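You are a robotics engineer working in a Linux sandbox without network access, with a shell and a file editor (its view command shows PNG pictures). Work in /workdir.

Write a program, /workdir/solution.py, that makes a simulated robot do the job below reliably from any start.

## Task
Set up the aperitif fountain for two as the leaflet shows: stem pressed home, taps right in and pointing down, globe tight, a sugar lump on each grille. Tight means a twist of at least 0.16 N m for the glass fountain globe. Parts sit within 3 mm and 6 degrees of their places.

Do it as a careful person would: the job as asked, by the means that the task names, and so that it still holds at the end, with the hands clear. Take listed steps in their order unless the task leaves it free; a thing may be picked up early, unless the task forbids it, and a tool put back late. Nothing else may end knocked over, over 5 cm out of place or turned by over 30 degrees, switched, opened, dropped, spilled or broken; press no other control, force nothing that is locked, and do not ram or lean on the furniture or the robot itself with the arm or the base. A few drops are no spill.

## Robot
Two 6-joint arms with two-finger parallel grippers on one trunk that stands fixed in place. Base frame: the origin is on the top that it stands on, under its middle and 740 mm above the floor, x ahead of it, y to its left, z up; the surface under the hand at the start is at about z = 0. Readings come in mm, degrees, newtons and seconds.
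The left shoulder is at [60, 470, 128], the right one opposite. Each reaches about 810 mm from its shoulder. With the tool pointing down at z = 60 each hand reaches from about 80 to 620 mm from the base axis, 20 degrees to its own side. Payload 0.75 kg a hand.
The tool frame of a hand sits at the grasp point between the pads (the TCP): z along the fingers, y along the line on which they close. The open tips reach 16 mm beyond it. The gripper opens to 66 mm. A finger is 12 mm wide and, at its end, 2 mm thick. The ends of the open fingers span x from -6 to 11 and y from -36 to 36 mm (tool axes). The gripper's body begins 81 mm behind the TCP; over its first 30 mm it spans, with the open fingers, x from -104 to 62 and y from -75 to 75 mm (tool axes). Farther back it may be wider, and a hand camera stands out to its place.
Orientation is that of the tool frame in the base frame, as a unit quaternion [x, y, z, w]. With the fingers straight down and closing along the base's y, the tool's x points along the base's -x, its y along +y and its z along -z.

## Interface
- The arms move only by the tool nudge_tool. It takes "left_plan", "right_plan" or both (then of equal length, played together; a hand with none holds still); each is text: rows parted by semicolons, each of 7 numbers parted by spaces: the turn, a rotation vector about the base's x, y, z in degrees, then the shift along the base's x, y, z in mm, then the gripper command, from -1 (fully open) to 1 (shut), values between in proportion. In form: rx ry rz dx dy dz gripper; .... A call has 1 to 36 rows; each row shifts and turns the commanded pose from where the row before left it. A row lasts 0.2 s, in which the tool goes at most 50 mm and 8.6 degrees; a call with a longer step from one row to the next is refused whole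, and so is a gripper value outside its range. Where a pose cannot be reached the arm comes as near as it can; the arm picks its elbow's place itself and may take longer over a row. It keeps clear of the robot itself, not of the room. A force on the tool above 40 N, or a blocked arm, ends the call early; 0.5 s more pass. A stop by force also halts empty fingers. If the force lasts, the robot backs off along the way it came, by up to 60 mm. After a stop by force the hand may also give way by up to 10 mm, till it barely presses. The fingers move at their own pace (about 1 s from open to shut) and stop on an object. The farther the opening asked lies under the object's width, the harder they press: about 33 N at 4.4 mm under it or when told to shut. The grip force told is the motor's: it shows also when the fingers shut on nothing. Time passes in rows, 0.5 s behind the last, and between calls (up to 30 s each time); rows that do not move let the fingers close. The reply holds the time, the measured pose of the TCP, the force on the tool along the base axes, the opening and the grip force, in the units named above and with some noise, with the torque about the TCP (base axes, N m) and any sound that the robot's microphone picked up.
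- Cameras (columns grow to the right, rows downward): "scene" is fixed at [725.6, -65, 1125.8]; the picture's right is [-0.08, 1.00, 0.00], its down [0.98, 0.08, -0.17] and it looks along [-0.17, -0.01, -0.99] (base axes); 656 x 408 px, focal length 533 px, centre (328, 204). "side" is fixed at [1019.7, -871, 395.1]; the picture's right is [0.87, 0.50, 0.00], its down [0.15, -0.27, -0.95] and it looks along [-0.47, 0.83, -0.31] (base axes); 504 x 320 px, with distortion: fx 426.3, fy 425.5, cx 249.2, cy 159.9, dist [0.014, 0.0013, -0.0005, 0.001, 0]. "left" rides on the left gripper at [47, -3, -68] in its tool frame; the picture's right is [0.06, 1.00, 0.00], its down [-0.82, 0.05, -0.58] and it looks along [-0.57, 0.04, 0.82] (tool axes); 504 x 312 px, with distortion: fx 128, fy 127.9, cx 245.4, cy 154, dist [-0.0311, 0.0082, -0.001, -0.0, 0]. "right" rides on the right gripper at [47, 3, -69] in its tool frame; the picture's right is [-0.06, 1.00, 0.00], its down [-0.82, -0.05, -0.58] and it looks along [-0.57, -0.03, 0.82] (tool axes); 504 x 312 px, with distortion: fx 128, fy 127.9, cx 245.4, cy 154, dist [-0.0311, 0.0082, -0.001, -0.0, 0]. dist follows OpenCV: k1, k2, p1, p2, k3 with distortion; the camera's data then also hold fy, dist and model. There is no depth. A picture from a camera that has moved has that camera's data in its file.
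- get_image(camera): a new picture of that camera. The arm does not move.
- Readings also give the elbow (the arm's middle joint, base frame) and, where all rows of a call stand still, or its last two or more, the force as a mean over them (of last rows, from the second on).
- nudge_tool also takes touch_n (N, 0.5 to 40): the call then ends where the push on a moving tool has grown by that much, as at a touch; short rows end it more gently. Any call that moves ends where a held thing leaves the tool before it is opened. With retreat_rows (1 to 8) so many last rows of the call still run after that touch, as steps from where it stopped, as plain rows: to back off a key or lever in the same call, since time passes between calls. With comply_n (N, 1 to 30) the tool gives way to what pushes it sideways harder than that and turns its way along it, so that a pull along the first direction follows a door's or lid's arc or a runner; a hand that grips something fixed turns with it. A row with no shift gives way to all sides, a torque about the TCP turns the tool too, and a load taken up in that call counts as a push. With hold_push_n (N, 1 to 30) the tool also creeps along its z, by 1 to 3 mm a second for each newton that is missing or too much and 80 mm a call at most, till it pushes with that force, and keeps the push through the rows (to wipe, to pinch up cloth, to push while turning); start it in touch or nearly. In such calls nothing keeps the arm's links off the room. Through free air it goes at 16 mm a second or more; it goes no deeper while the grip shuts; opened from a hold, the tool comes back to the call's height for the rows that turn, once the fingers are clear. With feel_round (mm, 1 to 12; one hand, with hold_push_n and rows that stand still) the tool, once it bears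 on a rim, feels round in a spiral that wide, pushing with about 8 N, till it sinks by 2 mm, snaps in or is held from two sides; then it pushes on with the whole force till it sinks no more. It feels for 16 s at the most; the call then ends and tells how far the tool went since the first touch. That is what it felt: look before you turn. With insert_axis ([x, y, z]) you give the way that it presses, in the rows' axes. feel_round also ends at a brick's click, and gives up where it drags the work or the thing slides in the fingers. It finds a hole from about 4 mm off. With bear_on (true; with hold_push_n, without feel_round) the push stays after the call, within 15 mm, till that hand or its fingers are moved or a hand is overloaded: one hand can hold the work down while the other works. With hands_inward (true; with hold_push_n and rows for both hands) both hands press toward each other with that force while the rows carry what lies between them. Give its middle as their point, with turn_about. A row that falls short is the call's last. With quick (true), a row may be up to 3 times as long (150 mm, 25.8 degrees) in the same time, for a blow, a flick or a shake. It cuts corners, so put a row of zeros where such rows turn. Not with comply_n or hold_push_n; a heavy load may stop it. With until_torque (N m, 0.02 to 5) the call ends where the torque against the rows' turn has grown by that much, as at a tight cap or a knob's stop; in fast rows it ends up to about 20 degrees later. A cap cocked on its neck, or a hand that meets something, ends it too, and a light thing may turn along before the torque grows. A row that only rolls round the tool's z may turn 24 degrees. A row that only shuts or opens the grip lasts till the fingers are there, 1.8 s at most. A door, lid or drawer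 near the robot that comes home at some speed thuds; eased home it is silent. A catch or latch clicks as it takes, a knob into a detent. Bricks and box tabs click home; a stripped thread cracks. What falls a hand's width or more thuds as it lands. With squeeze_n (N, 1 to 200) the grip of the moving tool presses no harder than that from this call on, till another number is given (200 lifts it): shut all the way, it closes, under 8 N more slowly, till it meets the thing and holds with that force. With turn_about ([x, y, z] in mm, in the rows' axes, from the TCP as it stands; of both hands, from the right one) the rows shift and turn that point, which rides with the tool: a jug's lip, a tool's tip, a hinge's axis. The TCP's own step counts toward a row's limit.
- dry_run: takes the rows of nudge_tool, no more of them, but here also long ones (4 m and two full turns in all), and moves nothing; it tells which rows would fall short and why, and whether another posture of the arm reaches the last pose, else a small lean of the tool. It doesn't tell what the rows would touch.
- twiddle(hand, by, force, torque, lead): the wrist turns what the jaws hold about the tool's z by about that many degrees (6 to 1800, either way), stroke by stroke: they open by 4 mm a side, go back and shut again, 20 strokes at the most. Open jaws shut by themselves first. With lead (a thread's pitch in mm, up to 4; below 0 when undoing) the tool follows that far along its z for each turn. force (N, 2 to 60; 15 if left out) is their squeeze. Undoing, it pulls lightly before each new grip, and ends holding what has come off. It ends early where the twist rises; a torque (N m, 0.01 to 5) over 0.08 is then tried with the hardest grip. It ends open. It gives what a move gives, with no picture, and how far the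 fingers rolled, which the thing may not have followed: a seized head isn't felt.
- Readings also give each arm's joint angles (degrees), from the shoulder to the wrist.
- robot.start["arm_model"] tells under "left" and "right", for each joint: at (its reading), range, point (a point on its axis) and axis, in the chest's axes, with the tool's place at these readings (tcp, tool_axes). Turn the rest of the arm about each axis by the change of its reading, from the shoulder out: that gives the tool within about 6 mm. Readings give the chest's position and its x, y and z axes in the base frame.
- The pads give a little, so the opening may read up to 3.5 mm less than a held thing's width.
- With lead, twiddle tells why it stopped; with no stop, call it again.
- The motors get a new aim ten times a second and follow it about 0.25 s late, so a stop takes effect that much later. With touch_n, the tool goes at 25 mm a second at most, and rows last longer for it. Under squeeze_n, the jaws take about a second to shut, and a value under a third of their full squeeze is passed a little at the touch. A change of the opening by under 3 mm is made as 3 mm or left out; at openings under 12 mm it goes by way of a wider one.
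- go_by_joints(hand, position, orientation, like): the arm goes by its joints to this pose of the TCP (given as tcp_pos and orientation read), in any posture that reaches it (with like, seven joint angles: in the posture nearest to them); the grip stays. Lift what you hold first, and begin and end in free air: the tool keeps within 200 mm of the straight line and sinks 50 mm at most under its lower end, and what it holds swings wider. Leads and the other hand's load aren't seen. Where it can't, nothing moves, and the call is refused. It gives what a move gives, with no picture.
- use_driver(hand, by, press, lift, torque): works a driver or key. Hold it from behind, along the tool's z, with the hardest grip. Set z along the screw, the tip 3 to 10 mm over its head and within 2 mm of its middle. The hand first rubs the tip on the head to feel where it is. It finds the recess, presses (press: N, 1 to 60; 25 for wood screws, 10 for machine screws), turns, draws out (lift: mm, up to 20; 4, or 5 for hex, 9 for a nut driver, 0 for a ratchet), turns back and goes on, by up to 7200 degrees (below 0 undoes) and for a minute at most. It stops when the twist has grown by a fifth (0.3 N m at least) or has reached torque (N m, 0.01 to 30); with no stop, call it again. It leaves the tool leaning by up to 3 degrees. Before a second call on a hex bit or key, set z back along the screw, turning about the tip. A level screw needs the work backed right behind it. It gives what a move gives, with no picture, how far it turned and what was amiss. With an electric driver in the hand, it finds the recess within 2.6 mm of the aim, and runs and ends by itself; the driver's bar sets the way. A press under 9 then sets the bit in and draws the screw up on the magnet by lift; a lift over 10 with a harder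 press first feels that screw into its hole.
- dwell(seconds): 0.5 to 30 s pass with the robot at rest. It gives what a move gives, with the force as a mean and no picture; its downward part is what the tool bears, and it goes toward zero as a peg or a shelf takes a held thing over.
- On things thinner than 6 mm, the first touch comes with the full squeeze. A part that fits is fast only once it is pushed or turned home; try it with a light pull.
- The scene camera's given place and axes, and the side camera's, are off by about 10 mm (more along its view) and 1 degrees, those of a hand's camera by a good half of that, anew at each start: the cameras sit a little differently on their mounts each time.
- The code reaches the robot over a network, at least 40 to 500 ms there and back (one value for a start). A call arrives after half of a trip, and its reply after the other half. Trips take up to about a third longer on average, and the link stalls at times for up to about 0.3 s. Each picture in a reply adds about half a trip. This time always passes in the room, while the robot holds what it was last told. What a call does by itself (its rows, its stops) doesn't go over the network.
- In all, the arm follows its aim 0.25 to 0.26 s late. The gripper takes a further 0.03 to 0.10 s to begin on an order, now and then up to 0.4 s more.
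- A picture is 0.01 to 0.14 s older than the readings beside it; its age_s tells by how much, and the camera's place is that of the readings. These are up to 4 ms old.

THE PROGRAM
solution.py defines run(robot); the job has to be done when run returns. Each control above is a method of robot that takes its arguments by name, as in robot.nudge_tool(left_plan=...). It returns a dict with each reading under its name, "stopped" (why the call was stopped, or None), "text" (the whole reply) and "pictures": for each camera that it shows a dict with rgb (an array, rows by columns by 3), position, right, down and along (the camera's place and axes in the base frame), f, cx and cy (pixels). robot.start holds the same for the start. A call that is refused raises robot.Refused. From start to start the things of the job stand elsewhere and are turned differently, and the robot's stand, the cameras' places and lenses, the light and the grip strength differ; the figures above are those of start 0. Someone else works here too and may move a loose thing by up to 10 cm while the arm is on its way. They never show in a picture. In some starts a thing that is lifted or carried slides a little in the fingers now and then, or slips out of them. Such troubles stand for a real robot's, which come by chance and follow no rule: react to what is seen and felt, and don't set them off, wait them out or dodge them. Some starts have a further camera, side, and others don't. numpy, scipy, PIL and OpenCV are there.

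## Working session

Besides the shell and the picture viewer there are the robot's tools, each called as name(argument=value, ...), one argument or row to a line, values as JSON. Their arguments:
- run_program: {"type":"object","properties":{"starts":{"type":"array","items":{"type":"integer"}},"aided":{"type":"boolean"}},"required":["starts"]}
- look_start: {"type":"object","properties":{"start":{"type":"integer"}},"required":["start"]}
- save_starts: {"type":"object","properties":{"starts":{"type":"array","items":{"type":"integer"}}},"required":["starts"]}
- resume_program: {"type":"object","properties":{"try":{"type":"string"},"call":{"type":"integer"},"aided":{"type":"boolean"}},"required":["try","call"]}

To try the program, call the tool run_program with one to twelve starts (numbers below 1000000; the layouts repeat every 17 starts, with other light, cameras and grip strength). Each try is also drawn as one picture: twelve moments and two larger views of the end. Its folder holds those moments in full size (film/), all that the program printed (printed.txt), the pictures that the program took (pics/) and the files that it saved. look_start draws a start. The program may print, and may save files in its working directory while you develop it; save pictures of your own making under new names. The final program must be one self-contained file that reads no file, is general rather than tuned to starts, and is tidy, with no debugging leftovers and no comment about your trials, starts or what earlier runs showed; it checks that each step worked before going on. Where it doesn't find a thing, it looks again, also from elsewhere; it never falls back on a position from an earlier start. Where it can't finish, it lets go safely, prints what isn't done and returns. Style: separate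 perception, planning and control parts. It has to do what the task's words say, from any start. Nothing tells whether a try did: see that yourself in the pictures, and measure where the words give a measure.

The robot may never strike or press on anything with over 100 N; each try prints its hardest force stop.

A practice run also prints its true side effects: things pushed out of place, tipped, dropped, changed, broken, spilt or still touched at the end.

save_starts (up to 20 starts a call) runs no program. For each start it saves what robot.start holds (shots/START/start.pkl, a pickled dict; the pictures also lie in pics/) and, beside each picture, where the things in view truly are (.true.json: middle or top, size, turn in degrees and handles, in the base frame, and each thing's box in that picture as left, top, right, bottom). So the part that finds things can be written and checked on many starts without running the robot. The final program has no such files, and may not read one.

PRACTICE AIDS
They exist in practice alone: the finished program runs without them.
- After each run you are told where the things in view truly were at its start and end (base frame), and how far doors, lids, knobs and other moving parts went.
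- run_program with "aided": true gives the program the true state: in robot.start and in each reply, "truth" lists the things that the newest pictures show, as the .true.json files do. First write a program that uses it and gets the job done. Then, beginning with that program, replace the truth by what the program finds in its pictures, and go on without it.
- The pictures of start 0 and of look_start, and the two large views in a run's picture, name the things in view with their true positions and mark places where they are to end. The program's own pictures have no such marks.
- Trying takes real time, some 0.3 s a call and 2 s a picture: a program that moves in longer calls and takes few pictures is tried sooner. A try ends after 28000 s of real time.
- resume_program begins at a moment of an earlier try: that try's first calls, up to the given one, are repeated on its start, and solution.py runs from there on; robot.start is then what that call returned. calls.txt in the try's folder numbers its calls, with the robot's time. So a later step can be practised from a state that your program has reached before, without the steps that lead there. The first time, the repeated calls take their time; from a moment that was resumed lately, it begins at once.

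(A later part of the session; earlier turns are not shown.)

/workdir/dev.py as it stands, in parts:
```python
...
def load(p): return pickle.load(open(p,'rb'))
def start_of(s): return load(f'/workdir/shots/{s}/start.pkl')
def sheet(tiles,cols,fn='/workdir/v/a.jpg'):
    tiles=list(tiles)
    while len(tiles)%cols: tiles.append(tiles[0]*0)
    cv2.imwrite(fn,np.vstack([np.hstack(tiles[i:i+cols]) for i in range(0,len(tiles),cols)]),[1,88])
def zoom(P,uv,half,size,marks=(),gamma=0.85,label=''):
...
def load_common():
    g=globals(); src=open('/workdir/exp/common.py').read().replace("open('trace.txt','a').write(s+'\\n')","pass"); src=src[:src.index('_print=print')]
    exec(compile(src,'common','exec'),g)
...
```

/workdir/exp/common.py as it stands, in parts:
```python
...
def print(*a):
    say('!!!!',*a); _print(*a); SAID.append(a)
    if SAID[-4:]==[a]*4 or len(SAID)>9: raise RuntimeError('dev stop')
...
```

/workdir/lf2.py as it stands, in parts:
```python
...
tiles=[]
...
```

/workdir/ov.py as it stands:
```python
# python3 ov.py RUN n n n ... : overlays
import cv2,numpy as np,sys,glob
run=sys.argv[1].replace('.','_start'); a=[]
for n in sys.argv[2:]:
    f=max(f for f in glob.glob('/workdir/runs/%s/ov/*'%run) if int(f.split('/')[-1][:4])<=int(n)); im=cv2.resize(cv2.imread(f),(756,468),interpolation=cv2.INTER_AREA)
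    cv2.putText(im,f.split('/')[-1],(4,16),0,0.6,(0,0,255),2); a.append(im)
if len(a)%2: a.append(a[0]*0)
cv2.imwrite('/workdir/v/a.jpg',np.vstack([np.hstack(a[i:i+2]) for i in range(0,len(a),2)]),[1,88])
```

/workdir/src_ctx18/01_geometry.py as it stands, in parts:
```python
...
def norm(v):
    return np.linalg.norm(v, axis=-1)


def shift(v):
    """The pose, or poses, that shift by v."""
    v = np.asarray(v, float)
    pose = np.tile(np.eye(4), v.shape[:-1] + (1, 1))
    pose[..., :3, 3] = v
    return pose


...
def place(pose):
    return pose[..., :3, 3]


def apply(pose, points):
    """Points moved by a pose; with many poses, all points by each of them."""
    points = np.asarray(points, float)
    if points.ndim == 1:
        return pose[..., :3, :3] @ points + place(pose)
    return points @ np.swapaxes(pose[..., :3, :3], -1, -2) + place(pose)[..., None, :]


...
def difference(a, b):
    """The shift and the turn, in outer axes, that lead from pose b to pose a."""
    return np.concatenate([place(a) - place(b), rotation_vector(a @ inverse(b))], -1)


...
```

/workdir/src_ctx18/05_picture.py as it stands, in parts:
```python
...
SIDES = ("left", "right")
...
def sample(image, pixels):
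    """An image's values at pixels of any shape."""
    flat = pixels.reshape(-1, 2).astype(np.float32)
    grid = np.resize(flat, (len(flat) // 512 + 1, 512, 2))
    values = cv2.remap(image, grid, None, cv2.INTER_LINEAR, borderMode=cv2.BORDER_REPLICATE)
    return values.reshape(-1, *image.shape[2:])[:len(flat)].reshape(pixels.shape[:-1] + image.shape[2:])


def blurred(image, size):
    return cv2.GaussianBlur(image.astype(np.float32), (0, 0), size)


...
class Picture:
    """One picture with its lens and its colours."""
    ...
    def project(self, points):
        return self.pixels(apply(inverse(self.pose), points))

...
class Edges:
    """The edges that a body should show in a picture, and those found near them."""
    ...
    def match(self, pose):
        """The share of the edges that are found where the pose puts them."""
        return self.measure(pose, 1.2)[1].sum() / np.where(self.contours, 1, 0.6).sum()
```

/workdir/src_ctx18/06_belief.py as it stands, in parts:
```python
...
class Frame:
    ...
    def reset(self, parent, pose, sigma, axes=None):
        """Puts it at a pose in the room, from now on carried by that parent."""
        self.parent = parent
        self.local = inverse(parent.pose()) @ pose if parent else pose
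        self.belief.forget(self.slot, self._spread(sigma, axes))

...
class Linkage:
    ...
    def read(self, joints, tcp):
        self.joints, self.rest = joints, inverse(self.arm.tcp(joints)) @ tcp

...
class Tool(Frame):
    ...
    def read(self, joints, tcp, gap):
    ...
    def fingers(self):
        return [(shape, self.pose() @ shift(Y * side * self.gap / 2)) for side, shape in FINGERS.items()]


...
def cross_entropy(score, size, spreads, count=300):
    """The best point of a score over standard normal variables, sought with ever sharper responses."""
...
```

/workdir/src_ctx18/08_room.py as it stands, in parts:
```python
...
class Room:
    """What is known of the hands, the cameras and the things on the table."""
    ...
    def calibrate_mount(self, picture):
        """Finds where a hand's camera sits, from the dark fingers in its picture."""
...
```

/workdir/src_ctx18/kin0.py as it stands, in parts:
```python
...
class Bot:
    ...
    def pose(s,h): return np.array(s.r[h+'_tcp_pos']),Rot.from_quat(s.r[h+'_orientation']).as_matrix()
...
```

View /workdir/v/a.jpg

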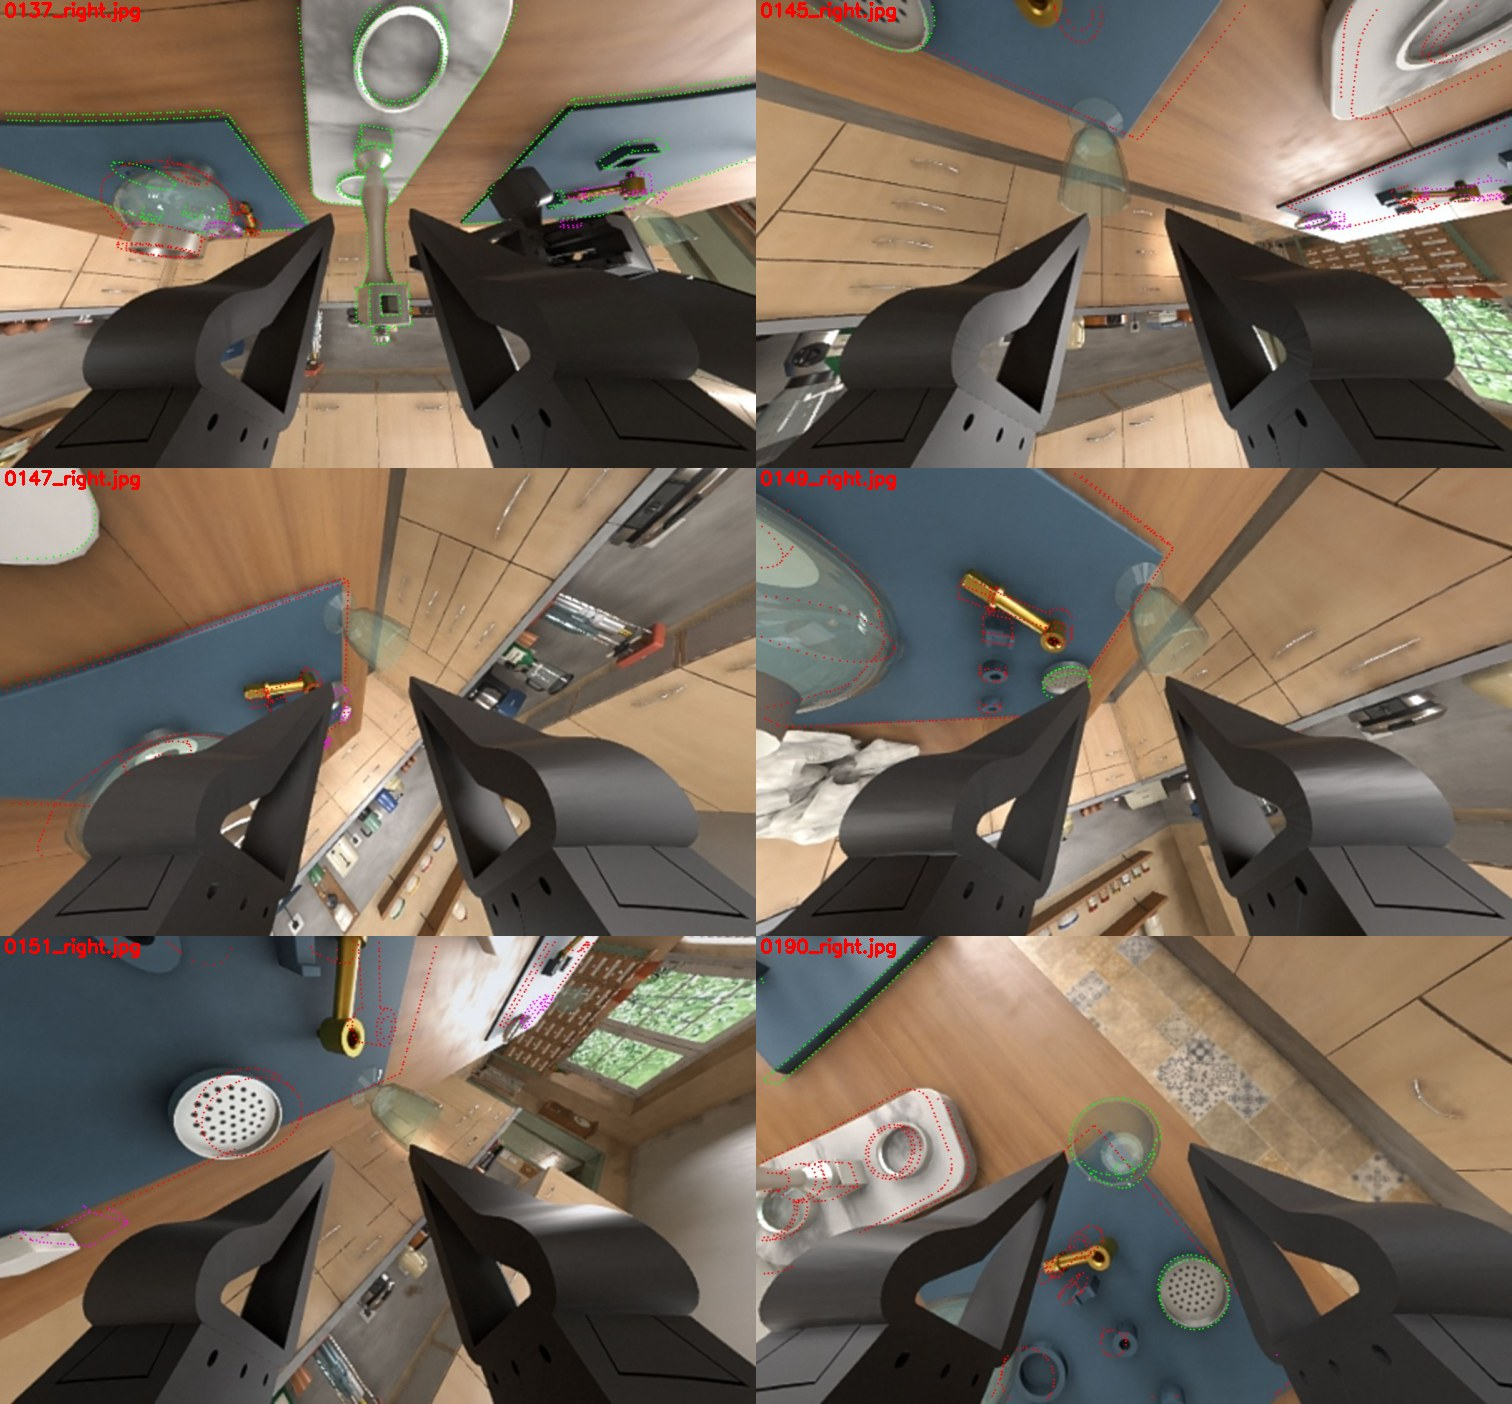

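```bash
cd /workdir && awk '/CONFIRM 137/{exit} /look .* (right|scene)|Trouble|drag/{print}' runs/047_start152/trace.txt | cut -c1-130; cat > ms.py <<'E'
import re,glob,numpy as np
for d in sorted(glob.glob('runs/04[47]_start*')):
    out={}
    for l in open(d+'/trace.txt'):
        m=re.match(r'\s+look (\d+) (left|right) (.*)',l)
        if m:
            v=[float(x) for k,x in re.findall(r'(board|plinth):([\d.]+)',m[3])]
            if v: out.setdefault(m[2],[]).append((int(m[1]),max(v)))
    print(d[5:], *['%s n%d <.4:%d <.45:%d <.5:%d med %.2f |'%(s[0],len(v),*(sum(x<t for _,x in v) for t in (.4,.45,.5)),np.median([x for _,x in v])) for s,v in sorted(out.items())])
E
python3 ms.py; sed -n '/^def snap\|^def unsnap\|^def save_snap/,/^def /p' exp/common.py | head -40; grep -n "least_match" src/04_parts*.py | head -20
```

```text
  look 7 right board:0.55 board:0.54 plinth:0.44 (1.2s)
drag right 0.25 [-40.   0. -90.]
  look 9 right plinth:0.39 stem:0.56 (1.9s)
  look 11 right board:0.26 plinth:0.33 stem:0.36 (1.6s)
!!!! Trouble: the fingers did not get hold of the plinth as planned.
  look 17 scene board:0.65 board:0.59 plinth:0.70 stem:0.18 globe:0.60 glass:0.49 glass:0.19 (3.0s)
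drag right 0.13 [-120.  -20.  -30.]
  look 19 right board:0.34 board:0.70 plinth:0.39 stem:0.21 tap:0.61 tap:0.54 (1.9s)
  look 21 right board:0.33 board:0.74 plinth:0.39 stem:0.23 tap:0.55 tap:0.76 (1.2s)
  look 28 right board:0.41 board:0.73 plinth:0.64 stem:0.24 tap:0.46 (1.4s)
  look 30 right board:0.40 board:0.55 plinth:0.51 stem:0.21 tap:0.26 (2.3s)
  look 32 right board:0.30 board:0.44 plinth:0.71 stem:0.29 globe:0.32 tap:0.31 (1.7s)
  look 34 right board:0.29 board:0.49 plinth:0.70 stem:0.32 globe:0.38 tap:0.29 (1.6s)
  look 36 right board:0.20 board:0.44 plinth:0.71 stem:0.24 globe:0.23 tap:0.14 (1.8s)
  look 39 right board:0.61 board:0.47 plinth:0.56 stem:0.21 globe:0.23 tap:0.11 (1.4s)
  look 41 right board:0.53 board:0.50 plinth:0.52 stem:0.29 globe:0.20 tap:0.12 (0.9s)
dragged [-3.75 -3.89 -3.06] [408.0, -26.0, 19.0] 163.00 0 est [426.27 -35.5   18.66] 164.49 0.20
  look 45 scene board:0.65 board:0.60 plinth:0.63 stem:0.17 globe:0.57 glass:0.48 glass:0.18 (2.0s)
  look 64 right board:0.47 plinth:0.23 stem:0.22 (1.5s)
  look 68 right board:0.50 plinth:0.22 stem:0.19 (0.9s)
  look 80 right board:0.54 plinth:0.23 stem:0.21 (0.7s)
  look 92 right board:0.49 plinth:0.23 stem:0.20 (1.0s)
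  look 102 right board:0.48 plinth:0.22 stem:0.19 (1.0s)
  look 114 right board:0.52 board:0.50 plinth:0.44 stem:0.48 globe:0.28 tap:0.16 (0.8s)
  look 137 right board:0.55 board:0.50 plinth:0.47 stem:0.50 globe:0.26 tap:0.15 (1.1s)
044_start137 l n121 <.4:0 <.45:0 <.5:0 med 0.70 | r n151 <.4:1 <.45:2 <.5:3 med 0.67 |
044_start138 l n128 <.4:0 <.45:0 <.5:0 med 0.74 | r n128 <.4:1 <.45:1 <.5:1 med 0.74 |
044_start139 l n138 <.4:1 <.45:2 <.5:17 med 0.65 | r n114 <.4:3 <.45:3 <.5:4 med 0.68 |
044_start140 l n134 <.4:0 <.45:1 <.5:1 med 0.68 | r n155 <.4:3 <.45:4 <.5:7 med 0.61 |
044_start141 l n149 <.4:1 <.45:5 <.5:16 med 0.66 | r n132 <.4:0 <.45:1 <.5:7 med 0.63 |
044_start142 l n140 <.4:1 <.45:4 <.5:6 med 0.66 | r n112 <.4:0 <.45:1 <.5:1 med 0.74 |
044_start143 l n131 <.4:0 <.45:0 <.5:1 med 0.79 | r n115 <.4:0 <.45:1 <.5:1 med 0.74 |
044_start144 l n24 <.4:0 <.45:0 <.5:0 med 0.67 | r n355 <.4:2 <.45:4 <.5:13 med 0.64 |
044_start145 l n149 <.4:0 <.45:3 <.5:11 med 0.63 | r n150 <.4:0 <.45:0 <.5:0 med 0.72 |
044_start146 l n130 <.4:0 <.45:0 <.5:0 med 0.72 | r n121 <.4:2 <.45:6 <.5:7 med 0.74 |
044_start147 l n128 <.4:0 <.45:0 <.5:8 med 0.63 | r n128 <.4:0 <.45:0 <.5:1 med 0.69 |
044_start148 l n112 <.4:0 <.45:1 <.5:6 med 0.59 | r n139 <.4:1 <.45:1 <.5:2 med 0.70 |
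047_start149 l n130 <.4:0 <.45:0 <.5:2 med 0.68 | r n146 <.4:0 <.45:2 <.5:3 med 0.68 |
047_start150 l n131 <.4:2 <.45:2 <.5:2 med 0.70 | r n155 <.4:1 <.45:1 <.5:1 med 0.71 |
047_start151 l n132 <.4:0 <.45:0 <.5:0 med 0.75 | r n137 <.4:0 <.45:1 <.5:5 med 0.67 |
047_start152 l n229 <.4:10 <.45:14 <.5:44 med 0.57 | r n274 <.4:48 <.45:58 <.5:81 med 0.59 |
047_start153 l n128 <.4:0 <.45:0 <.5:0 med 0.76 | r n130 <.4:0 <.45:0 <.5:1 med 0.71 |
047_start154 l n144 <.4:0 <.45:2 <.5:8 med 0.63 | r n181 <.4:0 <.45:0 <.5:1 med 0.77 |
047_start155 l n116 <.4:0 <.45:0 <.5:0 med 0.71 | r n113 <.4:0 <.45:0 <.5:1 med 0.75 |
047_start156 l n132 <.4:0 <.45:0 <.5:0 med 0.71 | r n109 <.4:3 <.45:4 <.5:6 med 0.66 |
047_start157
047_start158 l n128 <.4:0 <.45:0 <.5:0 med 0.74 | r n132 <.4:0 <.45:0 <.5:0 med 0.74 |
047_start159 l n130 <.4:0 <.45:5 <.5:17 med 0.62 | r n115 <.4:0 <.45:3 <.5:4 med 0.67 |
047_start160 l n137 <.4:0 <.45:0 <.5:0 med 0.75 | r n115 <.4:0 <.45:0 <.5:3 med 0.69 |
def snapshot(w,P):
    import zlib
    os.makedirs('st',exist_ok=True); f=io.BytesIO(); Q=copy.copy(P); Q.rgb=P.rgb.astype(np.uint8)
    Pk(f).dump((w.room,Q,w.robot.truth)); open('st/%04d_%s.z'%(w.robot.n,P.camera),'wb').write(zlib.compress(f.getvalue(),1))
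def unsnap(fn):
src/04_parts.py:85:    def __init__(self, name, shape, colour, least_match=0.45, rests=(Z,), ups=(), pinches=(), alike=(np.eye(4),)):
src/04_parts.py:86:        self.name, self.shape, self.colour, self.least_match = name, shape.finish(), colour, least_match
```

```bash
cd /workdir && sed -n 150,265p src/05_picture.py; grep -n "Kind(" src/04_parts*.py | cut -c1-170
```

```text
            local = (blurred(small * weights, 6) + 0.02 * colour) / (blurred(weights, 6)[..., None] + 0.02)
            grounds.append(cv2.resize(local.astype(np.float32), self.size))
        wood, blue = grounds
        normal = unit(np.cross(blue, wood))
        warm, cold, green = ((rgb * axis).sum(2) for axis in (np.cross(normal, blue), np.cross(wood, normal), normal))
        total = np.maximum(warm + cold, 1)
        maps = (warm - cold) / total, green / np.maximum(rgb.sum(2), 220), total / norm(np.cross(blue, wood))
        return [m.astype(np.float32) for m in maps]

    def standout(self):
        """How surely each pixel shows something other than table or board, from 0 to 1."""
        warmth, green, _ = self.tints
        return blurred(np.maximum(ramp(np.abs(warmth), 0.8, 0.4), ramp(green, 0.006, 0.018)), 1)

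    def hues(self):
        """How surely each pixel has each of the colours of the things, from 0 to 1."""
        warmth, green, brightness = self.tints
        pale = cv2.morphologyEx(ramp(np.abs(warmth), 0.8, 0.5) * ramp(brightness, 0.5, 0.7), cv2.MORPH_OPEN, np.ones((3, 3)))
        brass, tinted = ramp(green, 0.015, 0.03), ramp(green, 0.003, 0.008)
        dark = ramp(brightness, 0.8, 0.6) * ramp(np.abs(warmth), 0.9, 0.7)
        return {"blue": ramp(warmth, -0.3, -0.7), "pale": pale * ramp(green, 0.014, 0.006),
                "brass": np.maximum(brass, 0.6 * np.maximum(pale, tinted)), "green": np.maximum(tinted, 0.7 * pale),
                "dark": np.maximum(dark, 0.8 * brass)}

    def covered(self, things, margin):
        """Which pixels some shapes at their poses cover."""
        mask = np.zeros(self.rgb.shape[:2], np.uint8)
        for shape, pose in things:
            for corners in shape.corners:
                points = apply(inverse(self.pose) @ pose, corners)
                if points[:, 2].min() > 5:
                    cv2.fillConvexPoly(mask, cv2.convexHull(self.pixels(points).round().astype(np.int32)), 1)
        return cv2.dilate(mask, disc(margin)) > 0

    def colours(self):
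        return Layer(blurred(self.rgb, 0.6))

    def greenery(self):
        """The faint green of glass, which shows its outline before any background."""
        return Layer(cv2.merge([3900 * blurred(np.clip(self.tints[1], -0.02, 0.05), 1)] * 3))


class Edges:
    """The edges that a body should show in a picture, and those found near them."""

    FAINT = 6.0     # the contrast of an edge that is half trusted

    def __init__(self, picture, shape, pose, blockers=(), spacing=2.0):
        eye = place(picture.pose)
        self.picture = picture
        self.layer, self.noise = (picture.greenery, 0.75) if shape.glassy else (picture.colours, 0.45)
        local, tangents, outward = shape.outline(apply(inverse(pose), eye))
        points, tangents, outward = apply(pose, local), tangents @ pose[:3, :3].T, outward @ pose[:3, :3].T
        tangents *= np.where((np.cross(points - eye, tangents) * outward).sum(1) < 0, -1, 1)[:, None]
        pixels = picture.project(points)
        runs = (picture.project(points + 0.1 * tangents) - pixels) / 0.1
        lengths = norm(runs) * shape.step
        keep = picture.inside(pixels) & (np.cumsum(np.minimum(lengths / spacing, 1)) % 1 < lengths / spacing)
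        if shape.glassy:    # its tint tells only before the table, and from above the foot's edge is lost in what is under it
            keep &= angle_between(points - eye, -Z) < 76
            keep &= (local[:, 2] > 10) | (angle_between(eye - place(pose), pose[:3, 2]) > 25)
        for other, at in blockers:
            middle = apply(at, other.middle) - eye
            rays = points - eye
            nearest = rays * np.clip(rays @ middle / (rays * rays).sum(1), 0, 1)[:, None]
            test = keep & (norm(nearest - middle) < other.radius)
            keep[test] = ~other.hides(apply(inverse(at), eye), apply(inverse(at), points[test]), slack=0.1)
        self.local, self.pixels, self.contours = local[keep], pixels[keep], outward[keep].any(1)
        self.normals = unit(runs[keep] @ [[0, 1], [-1, 0]])
        self.shades = shape.shade * self.contours
        self.count = keep.sum()

    def search(self, reach):
        self.offsets, self.strengths = self.layer.edges_across(self.pixels, self.normals, self.shades, reach)
        return self

    def across(self, points):
        return ((self.picture.project(points) - self.pixels) * self.normals).sum(-1)

    def rows(self, pose):
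        """How far each edge moves across itself, in pixels, with the body's motion."""
        points = apply(pose, self.local)
        probes = self.across(points + 0.05 * np.eye(4, 3)[:, None])
        pull = (probes[:3] - probes[3]).T / 0.05
        return np.hstack([pull, np.cross(points, pull)])

    def measure(self, pose, width):
        """Residuals in pixels, their weights, and their change with the body's motion."""
        misses = self.offsets - self.across(apply(pose, self.local))[:, None]
        trust = self.strengths ** 2 / (self.strengths ** 2 + self.FAINT ** 2)
        merit = trust * np.sqrt(self.strengths) * np.exp(-0.5 * (misses / width) ** 2)
        rows, best = np.arange(self.count), merit.argmax(1)
        residuals = misses[rows, best]
        weights = trust[rows, best] / (1 + (residuals / width) ** 2) ** 2 * np.where(self.contours, 1, 0.6)
        return residuals, weights, self.rows(pose)

    def information(self, pose, width, most=40, swelling=0.3):
        """What the edges tell about the body's motion, as information matrix and pull.

        Edges next to each other share their errors, so no more than some of them count; and the
        whole contour may look swollen or shrunk by blur.
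        """
        residuals, weights, rows = self.measure(pose, width)
        weights = weights * min(1, most / max(weights.sum(), 1e-6)) / self.noise ** 2
        rows = np.column_stack([rows, self.contours])
        information, pull = rows.T @ (rows * weights[:, None]), rows.T @ (weights * residuals)
        share = information[:-1, -1] / (information[-1, -1] + swelling ** -2)
        return information[:-1, :-1] - np.outer(share, information[-1, :-1]), pull[:-1] - share * pull[-1]

    def match(self, pose):
        """The share of the edges that are found where the pose puts them."""
        return self.measure(pose, 1.2)[1].sum() / np.where(self.contours, 1, 0.6).sum()
src/04_parts2.py:93:PLINTH = Kind("plinth", plinth_shape(), "pale", 0.33, pinches=[Pinch(32 * Z, X, 33.8), Pinch(32 * Z, Y, 27.4)]
src/04_parts2.py:95:BOARDS = (Kind("stem board", board_shape(1), "blue"), Kind("globe board", board_shape(-1), "blue"))
src/04_parts2.py:96:LEAFLET = Kind("leaflet", leaflet_shape(), "pale")
src/04_parts2.py:97:STEM = Kind("stem", stem_shape(), "pale", 0.35, [Y], [X, Z], alike=HALF_TURN,
src/04_parts2.py:99:GLASS = Kind("glass", glass_shape(), "green", 0.22, [Z], [leaning(15), X],
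src/04_parts2.py:101:GRILLE = Kind("grille", grille_shape(), "pale", 0.42, [Z], [leaning(17)], [Pinch(12 * Z, Y, 58.4)], ROUND)
src/04_parts2.py:102:LUMP = Kind("sugar lump", Shape(1.5).box(27, 18, -5.8, 5.8), "pale", 0.45, [Z], [Y, X],
src/04_parts2.py:104:TAP = Kind("tap", tap_shape(), "brass", 0.35, [Y, -Y, leaning(15)], [Z, -Z],
src/04_parts2.py:107:KEY = Kind("key", key_shape(), "dark", 0.33, [[0.3, 1, 0], [-0.3, 1, 0]], [Z, Y, -Z], alike=HALF_TURN,
src/04_parts2.py:110:GLOBE = Kind("globe", globe_shape(), "green", 0.33, [Z, leaning(55)], [leaning(103), leaning(113)], [Pinch(96 * Z, Y, 56)], ROUND)
```

```bash
cd /workdir && python3 ov.py 047.152 6 7 9 11 19 21
```

```text
(no output)
```

View /workdir/v/a.jpg

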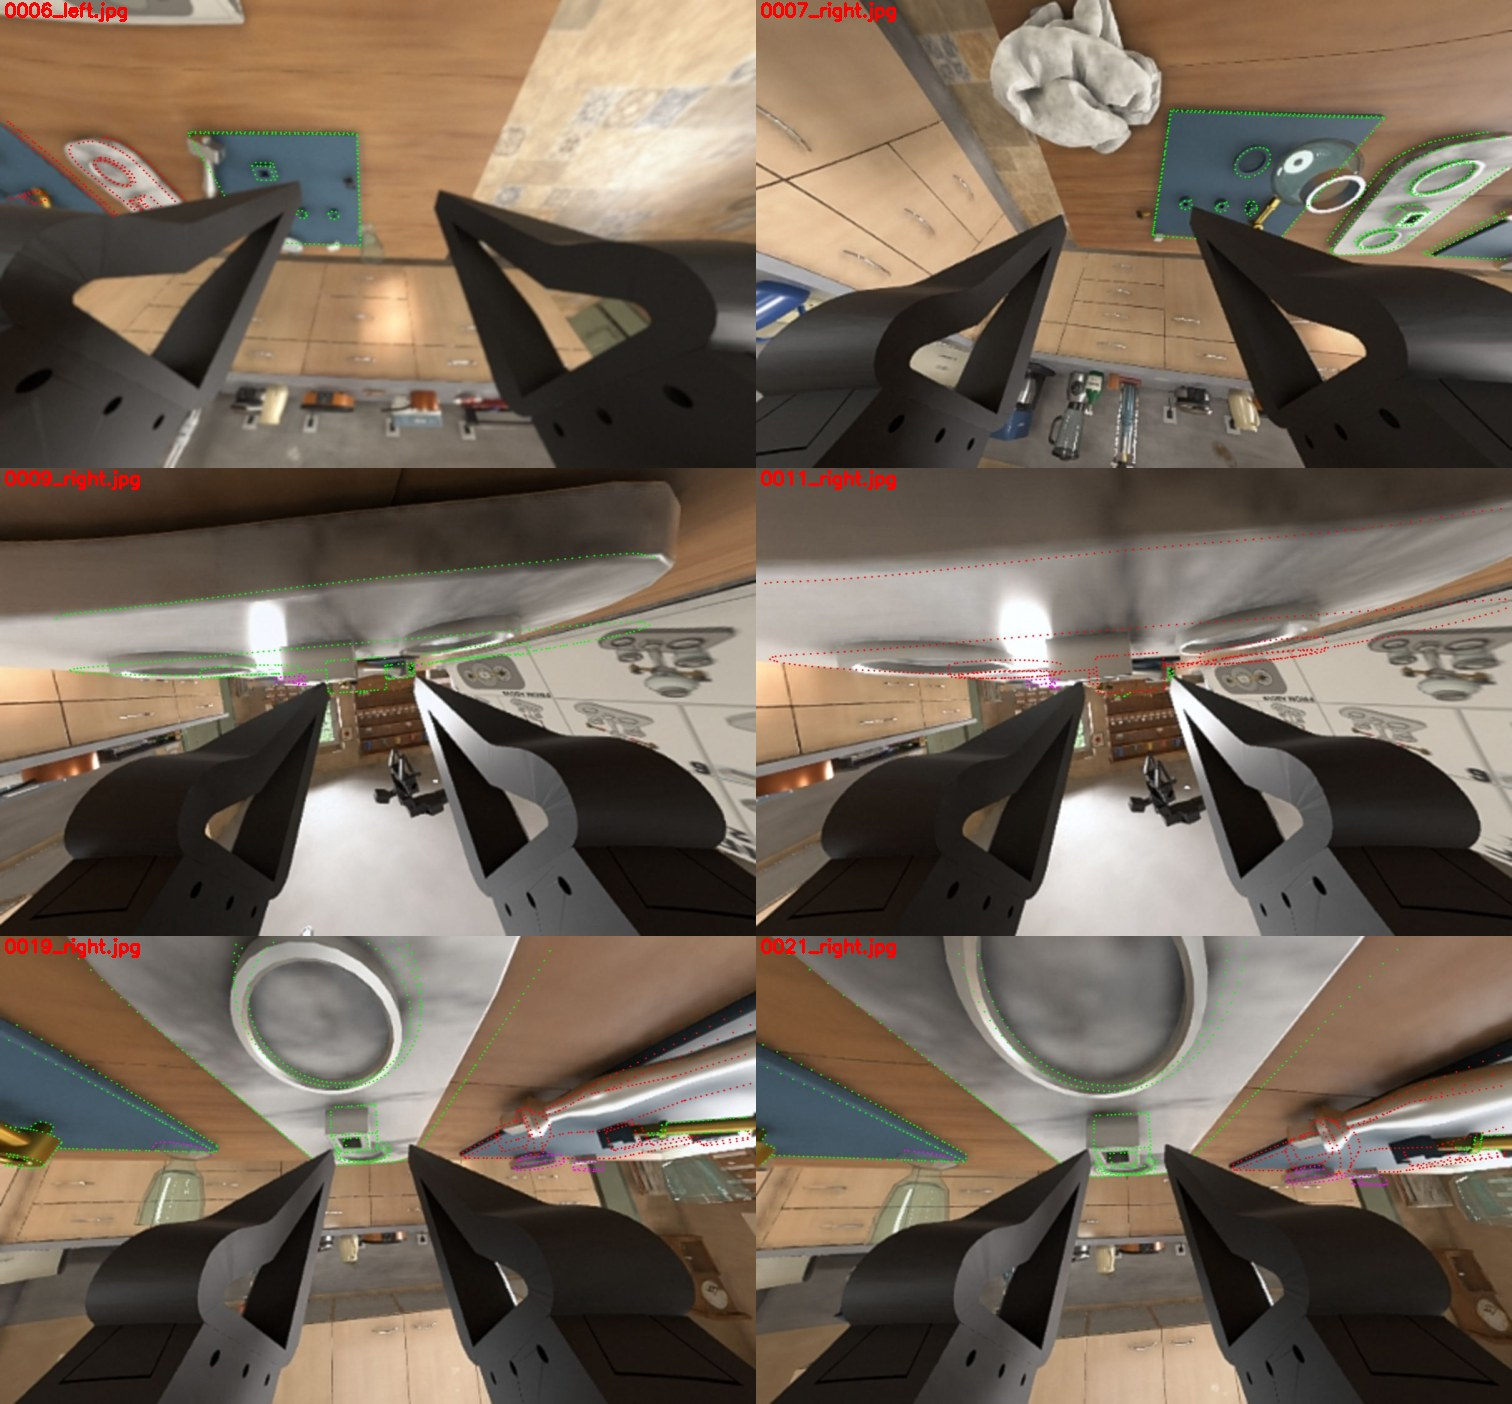

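```bash
cd /workdir && cp -r src src_ctx19 && cat > cm.py <<'E'
exec(open('/workdir/dev.py').read()); load_common()
from PIL import Image
def pic(f):
    p=json.load(open(f[:-3]+'json')); p['rgb']=np.array(Image.open(f).convert('RGB')); return p
def case(d,side,f):
    st=start_of(0); st=dict(st); st['pictures']=dict(st['pictures'])
    room=Room(st)
    # the mount as given in that start
    p0=pic(f'{d}/pics/000_{side}.png')
    return room,p0,pic(f)
print(open('runs/047_start157/pics/003_left.json').read()[:900]); print(os.listdir('runs/047_start157'))
E
python3 cm.py; grep -n "FINGERS\b" src/*.py | head; sed -n '/^def finger_shape/,/^FINGERS/p' src/04_parts*.py
```

```text
{"position": [286.4, 466.1, 337.4], "right": [-0.0591, 0.9982, -0.0108], "down": [0.7251, 0.0504, 0.6868], "along": [0.6862, 0.0327, -0.7268], "f": 128.0, "cx": 245.4, "cy": 154.0, "fy": 127.9, "dist": [-0.0311, 0.0082, -0.001, -0.0, 0], "model": "radial", "age_s": 0.034}
['film', 'calls.txt', 'solution.py', 'trace.txt', 'printed.txt', 'pics', 'log.pkl', 'film.png']
src/04_parts.py:25:FINGERS = {side: finger_shape(side) for side in (1, -1)}
src/06_belief.py:142:        return [(shape, self.pose() @ shift(Y * side * self.gap / 2)) for side, shape in FINGERS.items()]
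src/08_room.py:16:        self.jaws = Body(self.belief, Kind("finger", FINGERS[1], "dark"), np.eye(4), np.zeros(6))
def finger_shape(side):
    """One finger, with the origin on the tool's axis moved out by half of the opening."""
    def p(x, y, z):
        return np.array([x, side * y, z])

    shape, inner = Shape(1.0, shade=-1), -side * Y
    shape.edge(p(-2.4, 0, 16), p(-27.8, 7, -55), inner, -X)
    shape.edge(p(7.4, 2.1, 16), p(18.4, 25.7, -38), X, Z - inner)
    shape.edge(p(-2.4, 0, 16), p(7.4, 0, 16), inner, Z)
    shape.edge(p(-19.5, 7.7, -65), p(-19.5, 7.7, -78), inner, -X)
    shape.edge(p(0.7, 1.9, -3.3), p(-18.3, 7.3, -55.4), inner, inner)
    shape.edge(p(15.9, 7.3, -55.4), p(-18.3, 7.3, -55.4), inner, inner)
    spokes = np.array([[np.cos(a), 0, np.sin(a)] for a in np.linspace(-60, 20, 12) * RAD])
    bulge = p(16.1, 26.7, -49) + 10.27 * spokes
    for a, b, spoke in zip(bulge, bulge[1:], spokes):
        shape.edge(a, b, spoke, -inner)
    blade = [p(-2.4, 0, 16), p(7.4, 0, 16), p(-2.4, 2.1, 16), p(7.4, 2.1, 16),
             p(17.5, 5.4, -38), p(18.4, 25.7, -38), p(-27.8, 7, -55), p(-24, 26.7, -55), p(16, 7, -55)]
    root = [p(x, y, z) for y in (7.7, 26.7) for x, z in ((22, -41), (26.4, -49), (20, -81), (-19.5, -81), (-19.5, -50))]
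    return shape.solid(blade).solid(root).finish()


FINGERS = {side: finger_shape(side) for side in (1, -1)}
```

save_starts(
  starts=[157],
)

```text
shots/157: start.pkl, pics/000_scene.true.json, pics/000_right.true.json, pics/000_left.true.json, pics/000_side.true.json
```

```bash
cd /workdir && cat > cm.py <<'E'
exec(open('/workdir/dev.py').read()); load_common()
from PIL import Image
def pic(f):
    p=json.load(open(f[:-3]+'json')); p['rgb']=np.array(Image.open(f).convert('RGB')); return p
def cal(st,side,data):
    room=Room(st); P=Picture(side,data); m0=room.cameras[side].local
    ms=[]
    global sight
    s0=sight
    def spy(*a):
        r=s0(*a); ms.append(r); return r
    sight=spy
    ok=room.calibrate_mount(P); sight=s0
    return room,P,ok,ms,difference(room.cameras[side].local,m0)
if __name__=='__main__':
    st=start_of(157); tiles=[]
    for side,data in (('left',st['pictures']['left']),('left',pic('runs/047_start157/pics/003_left.png')),('right',st['pictures']['right']),('left',pic('runs/047_start157/pics/009_left.png'))):
        room,P,ok,ms,d=cal(st,side,data); print(side,ok,np.round(ms,2),d)
        P.pose=room.cameras[side].pose()
        tiles.append(zoom(P,(252,200),190,(756,468),[(Edges(P,s,p).pixels,(0,255,0)) for s,p in room.tools[side].fingers()]))
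    sheet(tiles,2)
E
python3 cm.py
```

```text
left True [0.73 0.84 0.74 0.84] [-9.89  3.68 -5.83  0.1   0.19  0.26]
left False [0.45 0.1  0.48 0.07] [-11.96   6.09   0.63  -0.07   0.     0.61]
right True [0.84 0.87 0.84 0.87] [ 0.56  2.25  1.78  0.51  0.1  -0.19]
left False [0.43 0.61 0.06 0.61] [-11.84   1.36   0.99   0.46  -0.37   0.01]
```

View /workdir/v/a.jpg

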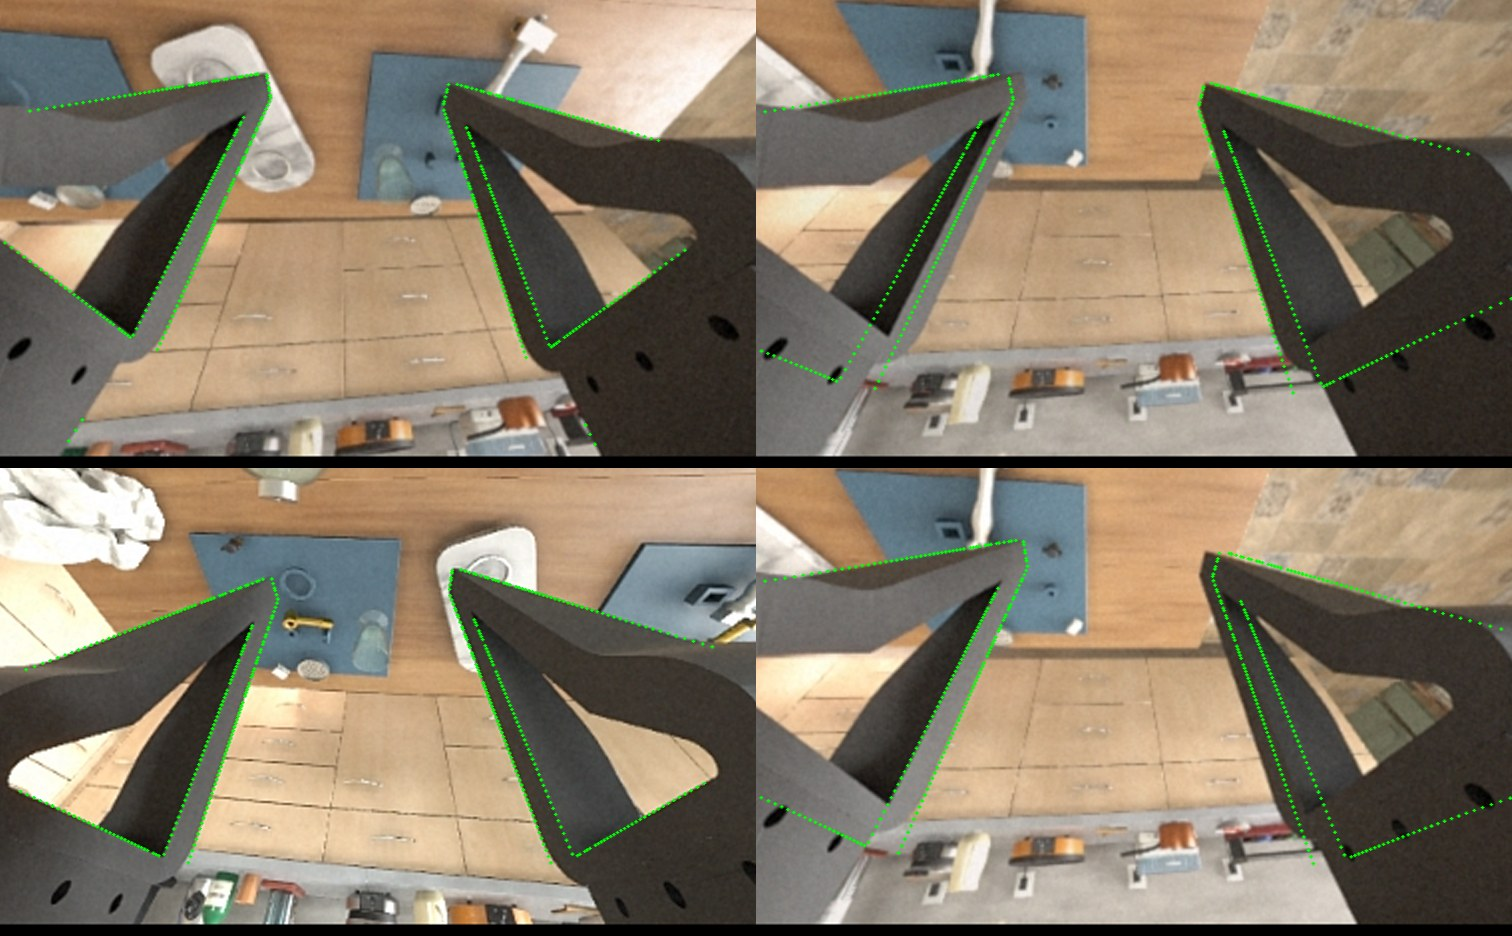

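```bash
cd /workdir && export OMP_NUM_THREADS=1 && cat > cm2.py <<'E'
exec(open('/workdir/cm.py').read().split("if __name__")[0])
import multiprocessing as mp
def fit_mount(self,picture,dark,count):
    tool, camera = self.tools[picture.camera], self.cameras[picture.camera]
    for size, spreads in ((4, (8, 8, 5, 5, 3, 3, 2, 2)), (1.6, (3, 3, 2, 2))):
        picture.pose = camera.pose()
        seen = [(Edges(picture, shape, pose, spacing=5), pose) for shape, pose in tool.fingers()]
        points = np.vstack([apply(pose, edges.local[edges.contours]) for edges, pose in seen])
        normals = np.vstack([edges.normals[edges.contours] for edges, _ in seen])
        def score(samples, spread):
            pixels = picture.project(points - size * samples[:, None])
            inner, outer = (sample(blurred(dark, spread), pixels + normals * spread * s) for s in (-1.2, 1.2))
            return (inner - outer).mean(1)
        camera.reset(tool, shift(size * cross_entropy(score, 3, spreads,count)) @ picture.pose, [1.5] * 3 + [0.45] * 3)
    matches = []
    for shape, pose in tool.fingers() * 2:
        self.jaws.shape = shape
        self.jaws.reset(tool, pose, [0.15] * 3 + [0.1] * 3)
        matches.append(sight(self.jaws, camera, picture, []) or 0)
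    return min(matches[2:])
def job(c):
    s,side,f=c; st=start_of(s); data=st['pictures'][side] if f is None else pic(f); out=[]
    for k,lv in ((0,85),(0,115),(1,130),(1,160),(2,190)):
        room=Room(st); P=Picture(side,data); m0=room.cameras[side].local
        v=P.rgb.max(2)+k*np.ptp(P.rgb,axis=2); m=fit_mount(room,P,1/(1+np.exp((v-lv)/10/(1+k/2))),300)
        out.append([m,*place(room.cameras[side].local)-place(m0)])
    return c,np.array(out)
if __name__=='__main__':
    S=sorted(int(d) for d in os.listdir('shots') if d.isdigit()); cs=[(s,side,None) for s in S[::2]+[157] for side in SIDES]
    for d in glob.glob('runs/0[34]*_start*'):
        s=int(d.split('start')[1])
        if s in S:
            for side,n in (('left',3),('right',4)):
                if os.path.exists(f'{d}/pics/00{n}_{side}.png') and not any(c[0]==s and c[1]==side and c[2] for c in cs): cs.append((s,side,f'{d}/pics/00{n}_{side}.png'))
    cs.append((157,'left','runs/047_start157/pics/009_left.png')); print(len(cs))
    R=mp.Pool(2).map(job,cs); bad=np.zeros(5)
    for c,o in R:
        b=o[o[:,0].argmax()]; e=norm(o[:,1:]-b[1:])>0.7; bad+=e
        if e.any() or b[0]<0.62: print(c[0],c[1],bool(c[2]),o[:,0],e*1,b[1:])
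    print(bad, np.quantile([o[:,0].max() for _,o in R],[0,.05,.5]), np.quantile([norm(o[o[:,0].argmax(),1:]) for _,o in R],[.5,.9,.99,1]))
E
time timeout 560 python3 cm2.py
```

```text
208
22 left False [0.15 0.77 0.77 0.77 0.77] [1 0 0 0 0] [-1.34 -0.66 -7.17]
108 left False [0.8  0.76 0.8  0.76 0.76] [0 1 0 1 1] [ 0.18 -2.99 11.68]
112 left False [0.75 0.75 0.75 0.48 0.48] [0 0 0 1 1] [ 4.35  0.18 -1.06]
200 right False [0.74 0.74 0.74 0.74 0.67] [0 0 0 0 1] [ 6.7  -0.89  2.94]
103 right True [0.8  0.24 0.8  0.24 0.24] [0 1 0 1 1] [-4.4  -1.7  11.56]
132 right True [0.78 0.78 0.78 0.73 0.77] [0 0 0 1 0] [ 1.1  -4.99  2.58]
108 left True [0.82 0.82 0.82 0.82 0.82] [0 1 1 1 1] [ 0.17 -2.82 11.71]
114 right True [0.72 0.31 0.3  0.72 0.72] [0 1 1 0 0] [-5.54  1.45  5.9 ]
115 right True [0.06 0.74 0.74 0.73 0.74] [1 0 0 0 0] [-2.62 -2.    3.78]
13 right True [0.79 0.39 0.79 0.04 0.25] [0 1 0 1 1] [-7.6  -1.3  11.62]
117 right True [0.69 0.76 0.76 0.76 0.76] [1 0 0 0 0] [-7.14 -7.78  6.59]
157 left True [0.07 0.75 0.75 0.75 0.75] [1 0 0 0 0] [-9.78  3.7  -5.78]
157 left True [0.06 0.75 0.75 0.75 0.75] [1 0 0 0 0] [-9.8   3.78 -5.8 ]
[5. 5. 2. 6. 6.] [0.65 0.7  0.78] [ 7.19 12.06 14.88 15.58]
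real	3m12.005s
user	5m55.149s
sys	0m7.398s
```

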